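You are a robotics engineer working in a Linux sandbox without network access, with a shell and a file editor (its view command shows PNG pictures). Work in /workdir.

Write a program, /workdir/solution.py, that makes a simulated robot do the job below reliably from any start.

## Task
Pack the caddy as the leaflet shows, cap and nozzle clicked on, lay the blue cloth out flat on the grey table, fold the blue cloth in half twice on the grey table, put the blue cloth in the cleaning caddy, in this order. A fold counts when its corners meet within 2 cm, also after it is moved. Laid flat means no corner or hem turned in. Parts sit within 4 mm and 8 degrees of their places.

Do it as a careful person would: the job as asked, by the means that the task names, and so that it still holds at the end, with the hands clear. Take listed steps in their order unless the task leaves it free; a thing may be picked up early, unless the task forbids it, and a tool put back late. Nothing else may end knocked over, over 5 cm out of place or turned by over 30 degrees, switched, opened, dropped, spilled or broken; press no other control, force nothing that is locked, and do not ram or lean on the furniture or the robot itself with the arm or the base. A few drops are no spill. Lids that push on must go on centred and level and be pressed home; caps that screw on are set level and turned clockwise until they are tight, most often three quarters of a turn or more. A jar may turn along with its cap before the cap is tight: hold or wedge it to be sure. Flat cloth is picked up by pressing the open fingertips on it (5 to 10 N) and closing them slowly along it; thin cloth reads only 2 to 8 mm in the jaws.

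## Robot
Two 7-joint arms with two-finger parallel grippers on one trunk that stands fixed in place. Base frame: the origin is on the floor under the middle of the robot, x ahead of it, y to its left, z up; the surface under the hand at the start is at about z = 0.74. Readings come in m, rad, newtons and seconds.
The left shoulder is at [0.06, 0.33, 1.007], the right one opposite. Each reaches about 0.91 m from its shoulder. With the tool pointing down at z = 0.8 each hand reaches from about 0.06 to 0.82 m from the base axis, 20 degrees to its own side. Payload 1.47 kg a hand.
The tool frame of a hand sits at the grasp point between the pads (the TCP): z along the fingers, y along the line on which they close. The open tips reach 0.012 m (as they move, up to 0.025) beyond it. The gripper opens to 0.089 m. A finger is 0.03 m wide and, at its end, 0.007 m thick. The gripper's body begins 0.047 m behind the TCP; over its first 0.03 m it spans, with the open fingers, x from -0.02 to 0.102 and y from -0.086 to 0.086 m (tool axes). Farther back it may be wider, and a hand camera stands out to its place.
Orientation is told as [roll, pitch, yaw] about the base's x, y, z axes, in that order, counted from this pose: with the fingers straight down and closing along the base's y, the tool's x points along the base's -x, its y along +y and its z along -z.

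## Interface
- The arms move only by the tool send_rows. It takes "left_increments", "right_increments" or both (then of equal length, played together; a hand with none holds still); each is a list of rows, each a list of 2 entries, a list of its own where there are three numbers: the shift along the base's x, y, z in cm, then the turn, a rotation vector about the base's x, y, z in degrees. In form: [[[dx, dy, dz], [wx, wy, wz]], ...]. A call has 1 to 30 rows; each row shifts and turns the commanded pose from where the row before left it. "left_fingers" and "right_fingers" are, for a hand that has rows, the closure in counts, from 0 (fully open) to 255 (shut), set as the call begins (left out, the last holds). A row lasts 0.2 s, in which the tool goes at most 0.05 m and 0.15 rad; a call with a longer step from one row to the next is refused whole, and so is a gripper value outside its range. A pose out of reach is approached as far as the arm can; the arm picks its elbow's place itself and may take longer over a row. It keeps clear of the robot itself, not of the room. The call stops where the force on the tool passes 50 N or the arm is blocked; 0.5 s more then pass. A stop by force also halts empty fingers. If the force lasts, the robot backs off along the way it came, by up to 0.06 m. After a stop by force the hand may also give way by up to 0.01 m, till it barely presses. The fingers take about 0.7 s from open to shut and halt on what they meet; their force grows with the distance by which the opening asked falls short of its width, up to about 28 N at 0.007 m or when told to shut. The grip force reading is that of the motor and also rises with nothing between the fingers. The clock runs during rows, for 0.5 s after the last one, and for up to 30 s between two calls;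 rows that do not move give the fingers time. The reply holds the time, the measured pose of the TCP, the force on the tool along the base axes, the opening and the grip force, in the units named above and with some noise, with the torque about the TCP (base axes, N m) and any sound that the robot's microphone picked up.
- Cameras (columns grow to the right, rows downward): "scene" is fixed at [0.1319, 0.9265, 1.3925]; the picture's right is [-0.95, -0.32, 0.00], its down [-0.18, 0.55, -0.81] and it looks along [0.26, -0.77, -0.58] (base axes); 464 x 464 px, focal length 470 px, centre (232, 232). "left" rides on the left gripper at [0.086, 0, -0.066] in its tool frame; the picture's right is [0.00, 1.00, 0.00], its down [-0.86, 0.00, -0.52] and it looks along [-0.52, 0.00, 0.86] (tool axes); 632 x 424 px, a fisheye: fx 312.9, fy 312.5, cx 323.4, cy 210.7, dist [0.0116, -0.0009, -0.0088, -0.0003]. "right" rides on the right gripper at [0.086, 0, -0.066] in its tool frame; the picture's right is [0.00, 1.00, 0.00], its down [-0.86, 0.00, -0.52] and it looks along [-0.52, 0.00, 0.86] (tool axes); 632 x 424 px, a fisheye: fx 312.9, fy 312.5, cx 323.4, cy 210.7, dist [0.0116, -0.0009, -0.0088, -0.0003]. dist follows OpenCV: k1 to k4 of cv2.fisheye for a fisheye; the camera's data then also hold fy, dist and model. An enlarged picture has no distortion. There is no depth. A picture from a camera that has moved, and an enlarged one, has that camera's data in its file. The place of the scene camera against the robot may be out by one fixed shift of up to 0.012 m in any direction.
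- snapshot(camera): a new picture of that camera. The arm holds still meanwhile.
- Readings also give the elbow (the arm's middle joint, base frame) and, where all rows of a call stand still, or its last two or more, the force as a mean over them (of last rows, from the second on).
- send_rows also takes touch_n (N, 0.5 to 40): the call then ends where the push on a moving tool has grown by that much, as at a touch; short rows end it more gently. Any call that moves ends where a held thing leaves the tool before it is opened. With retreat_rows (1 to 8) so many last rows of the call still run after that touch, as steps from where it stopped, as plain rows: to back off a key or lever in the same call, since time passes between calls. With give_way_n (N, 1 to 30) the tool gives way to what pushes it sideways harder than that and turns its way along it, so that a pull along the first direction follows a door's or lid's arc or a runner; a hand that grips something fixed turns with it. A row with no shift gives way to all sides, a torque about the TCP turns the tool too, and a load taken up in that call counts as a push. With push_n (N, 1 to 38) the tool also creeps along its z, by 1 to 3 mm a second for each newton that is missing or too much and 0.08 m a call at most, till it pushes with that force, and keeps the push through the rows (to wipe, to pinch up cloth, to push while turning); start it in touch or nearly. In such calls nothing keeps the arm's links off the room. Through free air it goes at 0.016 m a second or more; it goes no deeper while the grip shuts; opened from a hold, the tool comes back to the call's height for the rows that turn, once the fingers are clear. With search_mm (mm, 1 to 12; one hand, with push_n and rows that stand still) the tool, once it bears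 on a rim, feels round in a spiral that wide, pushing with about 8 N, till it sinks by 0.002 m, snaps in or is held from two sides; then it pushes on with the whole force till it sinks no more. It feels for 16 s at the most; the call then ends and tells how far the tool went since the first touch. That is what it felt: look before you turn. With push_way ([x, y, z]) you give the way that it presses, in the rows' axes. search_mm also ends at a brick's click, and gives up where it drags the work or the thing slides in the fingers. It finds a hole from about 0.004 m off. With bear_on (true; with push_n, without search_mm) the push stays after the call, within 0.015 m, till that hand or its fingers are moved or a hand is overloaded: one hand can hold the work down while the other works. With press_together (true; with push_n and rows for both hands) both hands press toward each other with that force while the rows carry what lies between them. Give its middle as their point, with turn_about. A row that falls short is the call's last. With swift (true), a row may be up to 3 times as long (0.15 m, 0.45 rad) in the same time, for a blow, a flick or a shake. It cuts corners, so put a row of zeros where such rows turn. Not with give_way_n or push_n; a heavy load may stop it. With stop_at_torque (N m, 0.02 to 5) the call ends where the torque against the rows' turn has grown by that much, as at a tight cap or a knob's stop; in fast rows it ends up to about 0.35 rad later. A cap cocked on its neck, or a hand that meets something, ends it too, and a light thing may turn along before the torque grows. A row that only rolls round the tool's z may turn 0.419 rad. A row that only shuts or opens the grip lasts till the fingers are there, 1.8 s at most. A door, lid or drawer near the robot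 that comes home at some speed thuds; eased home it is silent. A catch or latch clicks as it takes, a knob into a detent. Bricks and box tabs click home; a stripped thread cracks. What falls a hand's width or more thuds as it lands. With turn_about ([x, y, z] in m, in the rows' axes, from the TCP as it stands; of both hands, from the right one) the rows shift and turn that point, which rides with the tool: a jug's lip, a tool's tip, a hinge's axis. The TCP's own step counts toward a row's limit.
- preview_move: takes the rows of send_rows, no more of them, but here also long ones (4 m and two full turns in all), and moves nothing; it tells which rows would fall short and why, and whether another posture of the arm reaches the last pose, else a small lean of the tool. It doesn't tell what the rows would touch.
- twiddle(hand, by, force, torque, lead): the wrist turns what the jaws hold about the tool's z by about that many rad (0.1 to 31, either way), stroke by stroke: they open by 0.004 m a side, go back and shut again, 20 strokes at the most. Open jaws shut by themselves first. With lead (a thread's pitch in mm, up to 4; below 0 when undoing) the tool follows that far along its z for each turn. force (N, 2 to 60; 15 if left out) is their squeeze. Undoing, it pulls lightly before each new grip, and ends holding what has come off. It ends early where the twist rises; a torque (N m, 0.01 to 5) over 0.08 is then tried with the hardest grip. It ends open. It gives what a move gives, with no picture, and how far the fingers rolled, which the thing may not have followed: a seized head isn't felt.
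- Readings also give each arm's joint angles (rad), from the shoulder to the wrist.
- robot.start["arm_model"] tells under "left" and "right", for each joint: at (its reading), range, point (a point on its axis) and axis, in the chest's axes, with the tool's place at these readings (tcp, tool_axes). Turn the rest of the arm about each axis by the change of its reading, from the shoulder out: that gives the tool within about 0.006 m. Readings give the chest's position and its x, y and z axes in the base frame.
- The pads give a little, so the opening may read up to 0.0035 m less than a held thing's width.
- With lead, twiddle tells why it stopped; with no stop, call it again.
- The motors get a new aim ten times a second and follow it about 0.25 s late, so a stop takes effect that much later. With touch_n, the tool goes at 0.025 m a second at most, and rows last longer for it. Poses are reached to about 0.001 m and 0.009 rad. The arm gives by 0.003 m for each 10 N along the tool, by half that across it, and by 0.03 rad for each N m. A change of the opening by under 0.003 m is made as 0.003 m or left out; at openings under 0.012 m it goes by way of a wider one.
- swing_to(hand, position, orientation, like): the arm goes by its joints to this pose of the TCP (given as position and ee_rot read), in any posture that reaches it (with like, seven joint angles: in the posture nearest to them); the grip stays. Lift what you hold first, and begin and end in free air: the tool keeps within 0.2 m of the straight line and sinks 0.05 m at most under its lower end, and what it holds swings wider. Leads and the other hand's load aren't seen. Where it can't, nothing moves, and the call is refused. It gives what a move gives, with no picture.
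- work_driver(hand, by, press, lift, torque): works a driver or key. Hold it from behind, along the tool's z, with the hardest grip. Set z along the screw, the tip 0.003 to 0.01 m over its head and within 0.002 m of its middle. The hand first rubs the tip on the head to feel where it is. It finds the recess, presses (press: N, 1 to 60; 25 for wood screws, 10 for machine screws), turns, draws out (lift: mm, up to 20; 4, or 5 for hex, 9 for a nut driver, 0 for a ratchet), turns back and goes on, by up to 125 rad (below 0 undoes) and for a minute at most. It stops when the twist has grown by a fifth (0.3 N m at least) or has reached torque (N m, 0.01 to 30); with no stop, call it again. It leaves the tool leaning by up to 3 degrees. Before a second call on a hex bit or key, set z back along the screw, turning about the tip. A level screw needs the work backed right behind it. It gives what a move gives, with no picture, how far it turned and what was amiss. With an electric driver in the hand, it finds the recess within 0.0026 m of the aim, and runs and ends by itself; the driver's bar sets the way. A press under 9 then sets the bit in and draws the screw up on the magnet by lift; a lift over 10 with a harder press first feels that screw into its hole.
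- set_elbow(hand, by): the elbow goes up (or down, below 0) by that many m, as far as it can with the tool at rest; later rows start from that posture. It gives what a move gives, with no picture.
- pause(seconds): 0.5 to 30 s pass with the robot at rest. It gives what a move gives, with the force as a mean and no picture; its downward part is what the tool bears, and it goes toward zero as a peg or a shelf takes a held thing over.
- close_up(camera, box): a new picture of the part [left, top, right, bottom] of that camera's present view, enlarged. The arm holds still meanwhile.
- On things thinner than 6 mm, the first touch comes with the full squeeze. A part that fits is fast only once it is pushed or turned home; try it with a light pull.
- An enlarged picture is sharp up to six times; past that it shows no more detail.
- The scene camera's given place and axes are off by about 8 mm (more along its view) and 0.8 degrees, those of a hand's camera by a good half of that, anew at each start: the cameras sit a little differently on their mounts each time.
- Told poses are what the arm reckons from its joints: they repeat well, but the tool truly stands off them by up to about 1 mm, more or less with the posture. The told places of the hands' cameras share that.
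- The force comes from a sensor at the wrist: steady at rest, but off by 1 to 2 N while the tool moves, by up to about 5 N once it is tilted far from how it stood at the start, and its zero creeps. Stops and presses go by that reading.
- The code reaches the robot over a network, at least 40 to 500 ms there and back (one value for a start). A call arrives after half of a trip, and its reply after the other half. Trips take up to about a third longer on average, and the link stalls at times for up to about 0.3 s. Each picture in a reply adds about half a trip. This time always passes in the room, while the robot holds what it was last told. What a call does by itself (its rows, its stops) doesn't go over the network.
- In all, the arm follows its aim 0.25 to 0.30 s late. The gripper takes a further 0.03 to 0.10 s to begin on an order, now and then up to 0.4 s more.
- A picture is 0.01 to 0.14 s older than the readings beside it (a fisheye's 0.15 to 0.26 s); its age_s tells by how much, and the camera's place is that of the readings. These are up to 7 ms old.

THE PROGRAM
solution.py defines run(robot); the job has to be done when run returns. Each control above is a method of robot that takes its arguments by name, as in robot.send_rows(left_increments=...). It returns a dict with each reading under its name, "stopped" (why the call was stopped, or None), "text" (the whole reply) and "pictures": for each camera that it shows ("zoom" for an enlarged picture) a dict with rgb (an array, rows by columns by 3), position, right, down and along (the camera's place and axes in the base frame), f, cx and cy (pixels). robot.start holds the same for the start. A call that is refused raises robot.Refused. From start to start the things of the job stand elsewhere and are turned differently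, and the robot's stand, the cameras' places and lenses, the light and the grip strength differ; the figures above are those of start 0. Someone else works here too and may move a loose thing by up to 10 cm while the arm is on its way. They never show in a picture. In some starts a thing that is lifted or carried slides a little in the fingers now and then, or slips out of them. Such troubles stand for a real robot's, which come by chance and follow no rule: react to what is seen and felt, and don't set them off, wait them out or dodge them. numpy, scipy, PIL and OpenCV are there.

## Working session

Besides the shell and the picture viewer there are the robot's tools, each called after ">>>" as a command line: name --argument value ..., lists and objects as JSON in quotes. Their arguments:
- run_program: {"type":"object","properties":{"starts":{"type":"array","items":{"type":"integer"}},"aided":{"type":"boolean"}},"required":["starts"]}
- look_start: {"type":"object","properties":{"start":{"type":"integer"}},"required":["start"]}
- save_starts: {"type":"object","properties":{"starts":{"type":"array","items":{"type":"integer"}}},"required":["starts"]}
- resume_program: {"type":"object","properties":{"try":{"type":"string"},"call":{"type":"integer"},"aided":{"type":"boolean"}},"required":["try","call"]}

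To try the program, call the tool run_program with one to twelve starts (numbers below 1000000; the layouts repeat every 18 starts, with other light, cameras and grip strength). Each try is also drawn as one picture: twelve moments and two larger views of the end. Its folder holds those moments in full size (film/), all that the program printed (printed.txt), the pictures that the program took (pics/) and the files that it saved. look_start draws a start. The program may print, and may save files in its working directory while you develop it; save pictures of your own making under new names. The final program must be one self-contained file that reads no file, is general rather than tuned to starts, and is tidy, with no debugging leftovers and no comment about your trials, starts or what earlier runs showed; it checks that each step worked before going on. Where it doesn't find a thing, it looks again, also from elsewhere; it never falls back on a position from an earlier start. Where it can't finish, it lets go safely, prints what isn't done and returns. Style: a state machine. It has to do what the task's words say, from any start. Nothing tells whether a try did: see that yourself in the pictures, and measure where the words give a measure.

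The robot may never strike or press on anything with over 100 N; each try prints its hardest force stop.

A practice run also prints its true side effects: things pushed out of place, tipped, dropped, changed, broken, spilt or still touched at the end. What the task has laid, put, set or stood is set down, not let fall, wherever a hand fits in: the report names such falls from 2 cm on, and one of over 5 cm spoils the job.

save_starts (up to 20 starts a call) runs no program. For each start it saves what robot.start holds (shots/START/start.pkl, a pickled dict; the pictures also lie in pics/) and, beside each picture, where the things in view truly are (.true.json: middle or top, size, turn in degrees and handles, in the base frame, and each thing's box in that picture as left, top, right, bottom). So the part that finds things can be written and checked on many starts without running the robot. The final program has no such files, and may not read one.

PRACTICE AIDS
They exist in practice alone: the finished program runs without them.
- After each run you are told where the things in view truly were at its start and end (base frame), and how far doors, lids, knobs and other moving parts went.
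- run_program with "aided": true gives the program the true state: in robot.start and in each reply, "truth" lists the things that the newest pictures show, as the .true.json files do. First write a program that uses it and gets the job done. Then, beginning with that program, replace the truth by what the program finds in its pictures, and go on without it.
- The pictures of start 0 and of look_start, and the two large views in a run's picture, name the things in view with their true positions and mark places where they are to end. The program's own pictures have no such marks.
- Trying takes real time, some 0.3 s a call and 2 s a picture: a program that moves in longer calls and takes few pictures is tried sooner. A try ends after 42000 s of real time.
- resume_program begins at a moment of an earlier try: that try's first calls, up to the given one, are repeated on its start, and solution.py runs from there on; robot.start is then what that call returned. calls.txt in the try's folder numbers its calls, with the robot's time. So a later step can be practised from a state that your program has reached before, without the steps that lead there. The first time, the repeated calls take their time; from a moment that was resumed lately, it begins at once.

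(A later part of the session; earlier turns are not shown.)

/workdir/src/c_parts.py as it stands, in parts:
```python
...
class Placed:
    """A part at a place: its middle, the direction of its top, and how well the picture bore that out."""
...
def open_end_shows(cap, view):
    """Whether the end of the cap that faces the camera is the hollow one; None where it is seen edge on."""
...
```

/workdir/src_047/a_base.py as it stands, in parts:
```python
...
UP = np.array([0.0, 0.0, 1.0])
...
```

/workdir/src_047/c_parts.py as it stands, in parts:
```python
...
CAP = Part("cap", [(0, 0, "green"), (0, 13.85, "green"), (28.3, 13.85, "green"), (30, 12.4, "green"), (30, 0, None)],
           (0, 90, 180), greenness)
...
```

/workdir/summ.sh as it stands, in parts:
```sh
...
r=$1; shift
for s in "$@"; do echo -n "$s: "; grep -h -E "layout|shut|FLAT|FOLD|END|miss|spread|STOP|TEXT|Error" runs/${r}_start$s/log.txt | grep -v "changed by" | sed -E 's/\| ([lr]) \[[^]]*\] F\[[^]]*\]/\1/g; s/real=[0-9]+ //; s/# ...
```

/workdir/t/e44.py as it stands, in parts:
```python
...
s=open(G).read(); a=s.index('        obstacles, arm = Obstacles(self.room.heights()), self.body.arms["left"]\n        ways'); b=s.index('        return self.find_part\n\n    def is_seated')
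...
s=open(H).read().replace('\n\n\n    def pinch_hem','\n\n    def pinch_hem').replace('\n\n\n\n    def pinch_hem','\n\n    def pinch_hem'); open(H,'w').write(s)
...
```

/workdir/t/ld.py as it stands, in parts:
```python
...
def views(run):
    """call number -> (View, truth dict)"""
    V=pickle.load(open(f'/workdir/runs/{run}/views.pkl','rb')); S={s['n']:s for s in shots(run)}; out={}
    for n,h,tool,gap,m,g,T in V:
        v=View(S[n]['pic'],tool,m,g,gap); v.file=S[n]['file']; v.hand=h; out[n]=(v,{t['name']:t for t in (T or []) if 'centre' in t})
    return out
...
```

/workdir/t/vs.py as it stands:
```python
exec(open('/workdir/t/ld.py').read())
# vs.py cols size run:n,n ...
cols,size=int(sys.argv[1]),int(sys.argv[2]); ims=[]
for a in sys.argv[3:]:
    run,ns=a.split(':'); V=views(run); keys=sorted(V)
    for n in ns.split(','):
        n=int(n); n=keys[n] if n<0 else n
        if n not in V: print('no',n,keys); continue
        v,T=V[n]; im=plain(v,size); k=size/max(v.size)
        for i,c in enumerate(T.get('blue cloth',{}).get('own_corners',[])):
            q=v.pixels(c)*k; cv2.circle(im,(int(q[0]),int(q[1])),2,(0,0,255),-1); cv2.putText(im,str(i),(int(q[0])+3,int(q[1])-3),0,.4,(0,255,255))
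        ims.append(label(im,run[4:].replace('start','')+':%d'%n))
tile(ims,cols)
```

```bash
cd /workdir && grep -v "slab\|calib\|the force on the tool changed\|parts \|STOP stopped in row" runs/047_start63/log.txt | sed -n '/FIND_PART cap/,/FIND_PART nozzle\|AFTER_PACK/p' | sed -E 's/ real=[0-9]+//; s/ +/ /g; s/(0\.[0-9]{3})[0-9]/\1/g; s/\| [rl] \[.*gap/gap/' | cut -c1-180 | head -70
```

```text
#61 t=159.5 FIND_PART cap gap 88.8
#63 t=166.8 REACH_FOR_PART cap gap 88.8
 plan right g90/17 1.01: az105 ln0 c0.00 o47 > az90 ln90 c0.54 o47 FINAL
 see cap s0.72 [0.411 0.252 0.753] t90.0 ERR[-1.3 2.9 -0.2] T90
 plan right g90/17 1.39: az107 ln0 c0.50 o36 > az90 ln90 c0.54 o47 FINAL
#67 t=182.7 GRASP_PART cap gap 88.8
#70 t=190.9 CARRY_PART cap gap 27.4
 seat True caddy s1.00 base spray s1.00 [ 0.350 -0.473 0.797] t0.1 ERR[-0.2 1.1 -0.6] T0
#73 t=202.3 AIM_PART cap gap 27.4
 held nominal cap s1.00 [ 0.350 -0.539 0.885] t0.2 ERR[-0.4 3.3 3.6] T177 | fit cap s0.00 [ 0.350 -0.539 0.885] t0.2 ERR[-0.4 3.3 3.6] T177 d_tool [-0. 0. -0.] dang 0.0
#74 t=202.3 SEAT_PART cap gap 27.4
 down 28.7 F [0.3 0.3 2. ]
 #77 send_rows TEXT the right tool went since the first touch: [0.002, 0.004, 0.000]
 press 36 {'search_mm': 5} z 0.872 F [-0.7 -1.2 8.4] gap 27.4 False [0.354, -0.471, 0.868]
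 press 37 {} z 0.870 F [-3.3 -2.9 34.7] gap 27.4 False [0.355, -0.471, 0.867]
 press 2 {} z 0.870 F [-0.1 -0.1 5.4] gap 27.4 False [0.354, -0.471, 0.867]
#80 t=229.7 FIND_SEAT cap gap 27.4
#82 t=236.1 REPLAN_CARRY cap gap 27.4
#82 t=236.1 CARRY_PART cap gap 27.4
 seat True caddy s1.00 base spray s1.00 [ 0.350 -0.473 0.797] t0.3 ERR[-0.7 0.8 -0.5] T0
#85 t=249.8 AIM_PART cap gap 27.4
 held nominal cap s1.00 [ 0.349 -0.538 0.886] t0.2 ERR[-0.4 6.9 2.4] T179 | fit cap s0.00 [ 0.349 -0.538 0.886] t0.2 ERR[-0.4 6.9 2.4] T179 d_tool [-0. 0. -0.] dang 0.0
#86 t=249.8 SEAT_PART cap gap 27.4
 down 27.2 F [0.3 0.4 1.8]
 #89 send_rows TEXT the right tool went since the first touch: [0.002, 0.004, 0.000]
 press 36 {'search_mm': 5} z 0.871 F [-0.8 -1.4 8.3] gap 27.4 False [0.354, -0.475, 0.868]
 press 37 {} z 0.870 F [-3. -4. 37.6] gap 27.4 False [0.354, -0.476, 0.867]
 press 2 {} z 0.871 F [-0.3 -0.9 5.1] gap 27.4 False [0.354, -0.474, 0.867]
#92 t=277.1 FIND_SEAT cap gap 27.4
#94 t=283.6 REPLAN_CARRY cap gap 27.4
#94 t=283.6 CARRY_PART cap gap 27.4
#95 t=292.7 SET_PART_DOWN cap gap 27.4
 down -2.4 F [-0.2 0.2 0.2]
 press 2 {} z 0.765 F [-0.3 0.2 0.7] gap 27.4 False [0.492, -0.18, 0.761]
#100 t=301.3 REACH_FOR_PART cap gap 48.1
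 plan right g75/19 1.09: az60 ln-14 c0.38 o47 > az59 ln74 c0.37 o47 FINAL
 see cap s0.93 [ 0.495 -0.171 0.753] t90.0 ERR[ 0.6 1.9 -0.2] T90
 plan right g90/17 1.31: az239 ln0 c0.00 o47 > az59 ln89 c0.72 o47 FINAL
#102 t=305.0 REACH_FOR_PART cap gap 88.8
 plan right g90/17 1.31: az239 ln0 c0.00 o47 > az59 ln89 c0.72 o47 FINAL
 see cap s0.97 [ 0.494 -0.173 0.753] t90.0 ERR[-0.7 -0.9 -0.2] T90
 plan right g90/17 1.14: az239 ln0 c0.00 o47 > az59 ln89 c0.72 o47 FINAL
#104 t=315.8 GRASP_PART cap gap 88.8
#107 t=324.2 CARRY_PART cap gap 27.4
 seat True caddy s0.97 base spray s1.00 [ 0.351 -0.473 0.797] t0.4 ERR[ 0.2 0.8 -0.4] T0
#110 t=335.7 AIM_PART cap gap 27.4
 held nominal cap s1.00 [ 0.318 -0.530 0.886 ] t0.4 ERR[ 0.3 -0.3 1. ] T0 | fit cap s0.49 [ 0.318 -0.530 0.884] t0.3 ERR[-0. -0.9 -0.7] T0 d_tool [-1.7 0. -0.6] dang 0.1
#111 t=335.7 SEAT_PART cap gap 27.4
 down 11.6 F [-0.2 0.4 1.6]
 press 37 {} z 0.853 F [-2.4 1.5 29.9] gap 27.4 False [0.353, -0.472, 0.852]
 press 2 {} z 0.847 F [0.8 1.2 3.9] gap 27.4 False [0.352, -0.473, 0.846]
#117 t=348.9 CHECK_SEAT cap gap 47.4
 seated False cap s0.74 [ 0.350 -0.475 0.843] t0.4 ERR[ 0.2 0.8 -0.5] T0 off [-2. -5. 1.4]
#119 t=350.5 NOTE_PACKED cap gap 88.4
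#119 t=350.5 PRESS_HOME cap gap 88.4
 press 18 {} z 0.861 F [-5. 0.4 17.6] gap 28.1 False [0.356, -0.474, 0.845]
 press 2 {} z 0.862 F [-1.2 -0.2 3.2] gap 28.1 False [0.355, -0.473, 0.845]
 down 4.0 F [-0.4 0.3 0.6]
 #136 send_rows TEXT heard: snap
 press 37 {} z 0.882 F [-5.8 5.9 36.6] gap 0.0 True [0.355, -0.476, 0.843]
 press 2 {} z 0.882 F [-0.9 0.1 5.7] gap 0.0 True [0.351, -0.475, 0.843]
#138 t=397.2 CHECK_SEAT cap gap 0.0
 seated False cap s0.55 [ 0.351 -0.475 0.841] t0.3 ERR[ 0.3 -0.9 -1.1] T0 off [-1. -5.6 -0.2]
#140 t=399.4 NOTE_PACKED cap gap 88.8
#140 t=399.4 NEXT_PART cap gap 88.8
#140 t=399.4 FIND_PART nozzle gap 88.8
```

```bash
cd /workdir && python t/vs.py 4 390 047_start63:67,74,86,111; cat > t/cf.py <<'E'
exec(open('t/ld.py').read())
import re
for f in sorted(glob.glob('runs/04[0-9]*/log.txt')):
    run=f.split('/')[1]; L=open(f).read(); V=None
    for m in re.finditer(r'held nominal cap s\S+ \[(.*?)\] t(\S+) .*? T(\d+) \| fit cap s(\S+) .*\n(?:[^#].*\n)*#(\d+)',L):
        try: V=V or views(run); v,T=V[int(m.group(5))]
        except Exception: continue
        p=Placed(CAP,np.array(m.group(1).split(),float),UP)
        print(run[:3]+run[9:],m.group(5),'T'+m.group(3),'s'+m.group(4),'low' if v.tool[1][2,2]>-.62 else '',open_end_shows(p,v),end=' | ')
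E
python t/cf.py
```

```text
04536 70 T1 s0.95  False | 04538 88 T0 s0.54 low False | 04539 86 T1 s0.69 low False | 04540 118 T5 s0.35 low False | 04542 105 T1 s0.61 low False | 04547 102 T0 s0.35 low False | 04548 86 T0 s0.71  False | 04550 102 T0 s0.71 low False | 04551 102 T1 s0.63 low False | 04552 82 T0 s0.87  False | 04553 74 T0 s0.96  False | 04754 72 T0 s0.46  False | 04757 75 T1 s0.94  False | 04758 95 T0 s0.46 low False | 04759 112 T0 s0.88  False | 04761 72 T1 s0.95  False | 04763 74 T177 s0.00 low False | 04763 86 T179 s0.00 low False | 04763 111 T0 s0.49 low False | 04764 138 T0 s0.66 low False | 04767 86 T0 s0.76  False | 04768 92 T0 s0.74 low False | 04769 89 T0 s0.65 low False | 
```

View /workdir/v/a.png

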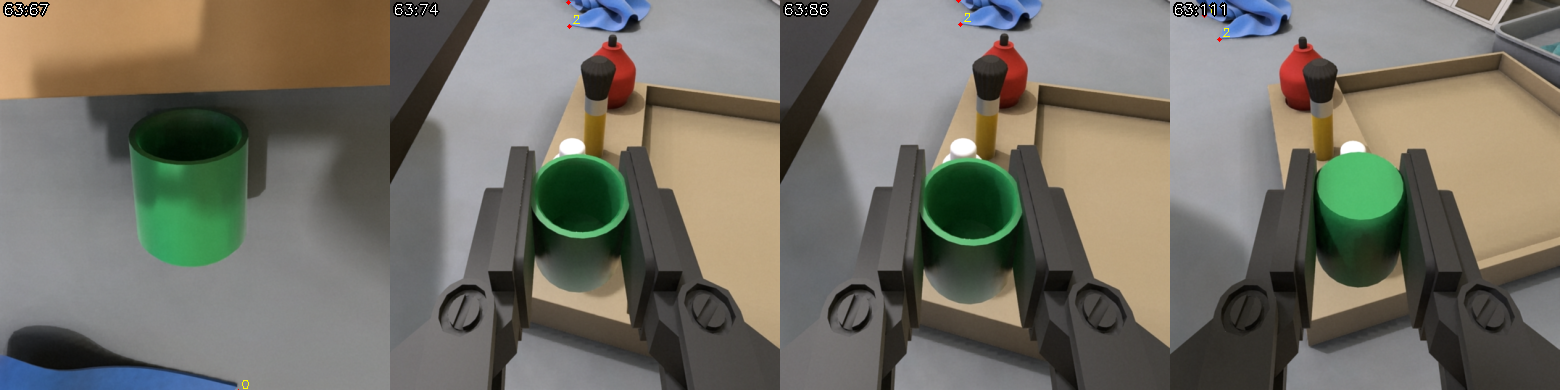

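```bash
cd /workdir && ls && wc -l src/*.py && cat mkp.sh && cat exp/c1.py exp/full.py
```

```text
__pycache__
exp
lc.sh
lg.sh
mk.sh
mkp.sh
mkx.sh
mont.py
pics
runs
s2.sh
s3.sh
shots
solution.py
src
src_045
src_047
src_0800
src_1130
src_1600
start0
summ.sh
t
tab.py
v
   265 src/a_base.py
   247 src/a_old.py
   225 src/b_sight.py
   439 src/c_parts.py
    14 src/camx.py
   141 src/d_room.py
    40 src/dev.py
    51 src/dev2.py
   183 src/e_plan.py
   383 src/f_cloth.py
   530 src/g_pack.py
   479 src/h_fold.py
    11 src/i_run.py
    57 src/xlib.py
  3065 total
#!/bin/bash
cd /workdir; cat src/a_base.py src/b_*.py src/c_parts.py src/d_room.py src/e_*.py src/f_*.py src/g_*.py src/h_*.py src/i_run.py src/dev.py src/dev2.py "$@" 2>/dev/null > solution.py; python3 -m py_compile solution.py
def ti(v): return np.round(1000*np.asarray(v)).astype(int)
def CT():
    t=truth('blue cloth'); return (np.array(t['own_corners']),t) if t else (None,None)
def cloth_line():
    C,t=CT()
    if C is None: return ''
    d=lambda i,j:np.linalg.norm(C[i]-C[j]); sp=max(d(i,j) for i in range(4) for j in range(4))
    s='open %.2f top %d '%(t['lies_open'],1000*(t['top_z']-.74))
    if sp<.1: m=at_height(C.mean(0),C[:,2].min()); return s+'SPREAD xy %d 3d %d %s at %s'%(1000*max(np.linalg.norm((p-q)[:2]) for p in C for q in C),1000*sp,ti(C-m).tolist(),ti(m))
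    for a,b,c,e in((0,3,1,2),(0,1,3,2)):
        if d(a,b)+d(c,e)<.15: return s+'MISS %d %d %s %s'%(1000*d(a,b),1000*d(c,e),ti(C[b]-C[a]),ti(C[e]-C[c]))
    return s+'C %s'%ti(C-[0,0,.74]).tolist()
def cerr(c):
    C,t=CT()
    if c is None: return 'None'
    if C is None: return '?'
    e=np.linalg.norm((C-c.point)[:,:2],axis=1); return ('C%d%s'%(e.argmin(),ti(c.point-C[e.argmin()])[:2]) if e.min()<.025 else '--')+' s%.2f'%c.score
def _quad(s,q,*a): say('      quad',None if q is None else 'len %s dents %s tips %s %s'%(ti(q.lengths),ti(q.dents),ti(np.linalg.norm(q.tips-q.points,axis=1)),[cerr(Corner(p,0,0))[:-6] for p in q.points]),'#%d'%_N[0])
wrap(Folder,'look_at_folded',_quad)
wrap(Folder,'holds_cloth',lambda s,r,hs:say('      holds',[(h[0],round(1000*s.body.gap(h),1),round(float(s.body.at(h)[2]),4)) for h in hs]))
wrap(ClothPlanner,'strip_place',lambda s,r,*a:say('      strip',r.middle-.087*r.out,'turn %d'%np.degrees(azimuth_of(-r.out))))
wrap(ClothPlanner,'stowing',lambda s,r,*a:say('      stow way %d own %s cam %d ease %.2f'%(np.degrees(azimuth_of(r[1])),np.sign(s.room.slabs[CADDY].own(s.room.slabs[CADDY].centre+r[1]))[:2],np.degrees(azimuth_of(r[0][0][1][:,0])),s.ease([{'right':r[0]}],.04)[0])))
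CLOTHLIM=[4,260]
def drive2(job,state,stop=None):
    try:
        while state and state.__name__!=stop:
            b=job.body; n=state.__name__
            if n=='after_packing': job.t0=b.reading['time_s']
            if hasattr(job,'t0'):
                say('#%d t=%.0f real=%.0f %s'%(_N[0],b.reading['time_s'],time.time()-_T0,n.upper()),'gaps %.1f %.1f apart %d'%(1000*b.gap('left'),1000*b.gap('right'),1000*np.linalg.norm(b.at('left')-b.at('right'))),cloth_line())
                if b.reading['time_s']-job.t0>CLOTHLIM[1] or job.attempts['find two corners of the cloth']>CLOTHLIM[0]: raise GiveUp('dev limit')
            else:
                h=job.trip.hand if job.trip else 'left'
                say('#%d t=%.1f real=%.0f %s %s | %s %s gap %.1f'%(_N[0],b.reading['time_s'],time.time()-_T0,n.upper(),getattr(job.part,'name',''),h[0],b.at(h),1000*b.gap(h)))
                if b.reading['time_s']>LIMIT[0] or sum(job.attempts.values())>LIMIT[1] or any(v>LIMIT[2] for k,v in job.attempts.items() if k.startswith('find')):
                    say('GIVEUP dev limit',dict(job.attempts)); print('RIGID LIMIT',job.part.name)
                    if job.held is not None: raise GiveUp('holding')
                    state=job.after_packing; continue
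            try: state=state()
            except GiveUp as e:
                if hasattr(job,'t0'): raise
                say('GIVEUP',e); print('GIVEUP',e); state=job.after_packing
    except GiveUp as e: say('GIVEUP',e); print('GIVEUP',e)
    finally: pickle.dump(_VIEWS,open('views.pkl','wb'))
    print(len(job.room.packed),'packed',job.steps_done,'done t=%.0f'%job.body.reading['time_s'],cloth_line()[:60])
class ClothOnly(Folder):
    def next_part(self): return self.after_packing
wrap(Outline,'square_corner',lambda s,r,*a:say('      square',cerr(r),'blunt %d'%(1000*s.distance_to(r.point)) if r else '',cloth_line()[14:],'#%d'%_N[0]))
wrap(Worker,'confirm_slab',lambda s,r,sl,*a:hasattr(s,'t0') and say('      confirm',r,'%.2f'%s.room.slabs[sl].score,s.room.slabs[sl].centre,(truth('cleaning caddy') or {}).get('centre')))
def rep(j,tag): say('      REP',tag,'gap %.1f z %.3f'%(1000*j.body.gap('right'),j.body.at('right')[2]),cloth_line())
wrap(Folder,'see_pinch',lambda s,r,h,*a:say('      pinch',h,cerr(r),'#%d'%_N[0]))
def _ch(s,r,pl,o):
    al=sorted([*s.whole_hems(o),*s.part_hems(o)],key=lambda h:-h[0])
    say('      choose',r.__name__,[(h[0],cerr(p),'' if p.at_corner else 'P') for h,p in s.pinches.items()],*(['out %d'%np.degrees(azimuth_of(s.hem.out)),ti(s.hem.middle)[:2]] if s.hem else []),'#%d'%_N[0],'top',*['%.2f/%d %s %s;'%(m,w,cerr(p['left'])[:2],cerr(p['right'])[:2]) for m,w,p,_ in al[:3]])
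wrap(Folder,'choose_hem',_ch)
wrap(Folder,'see_overhang',lambda s,r,e:say('      overhang',None if r is None else ti(r)[:2],'expected',ti(e)[:2],'tip',ti(s.body.at('right')-under_edge(.194,0,.7205)[0]),'C',ti(CT()[0]).tolist() if CT()[0] is not None else '','#%d'%_N[0]))
CLOTHLIM[:]=[5,340]
def experiment(robot):
    j=Folder(robot); drive2(j,j.look_round)
```

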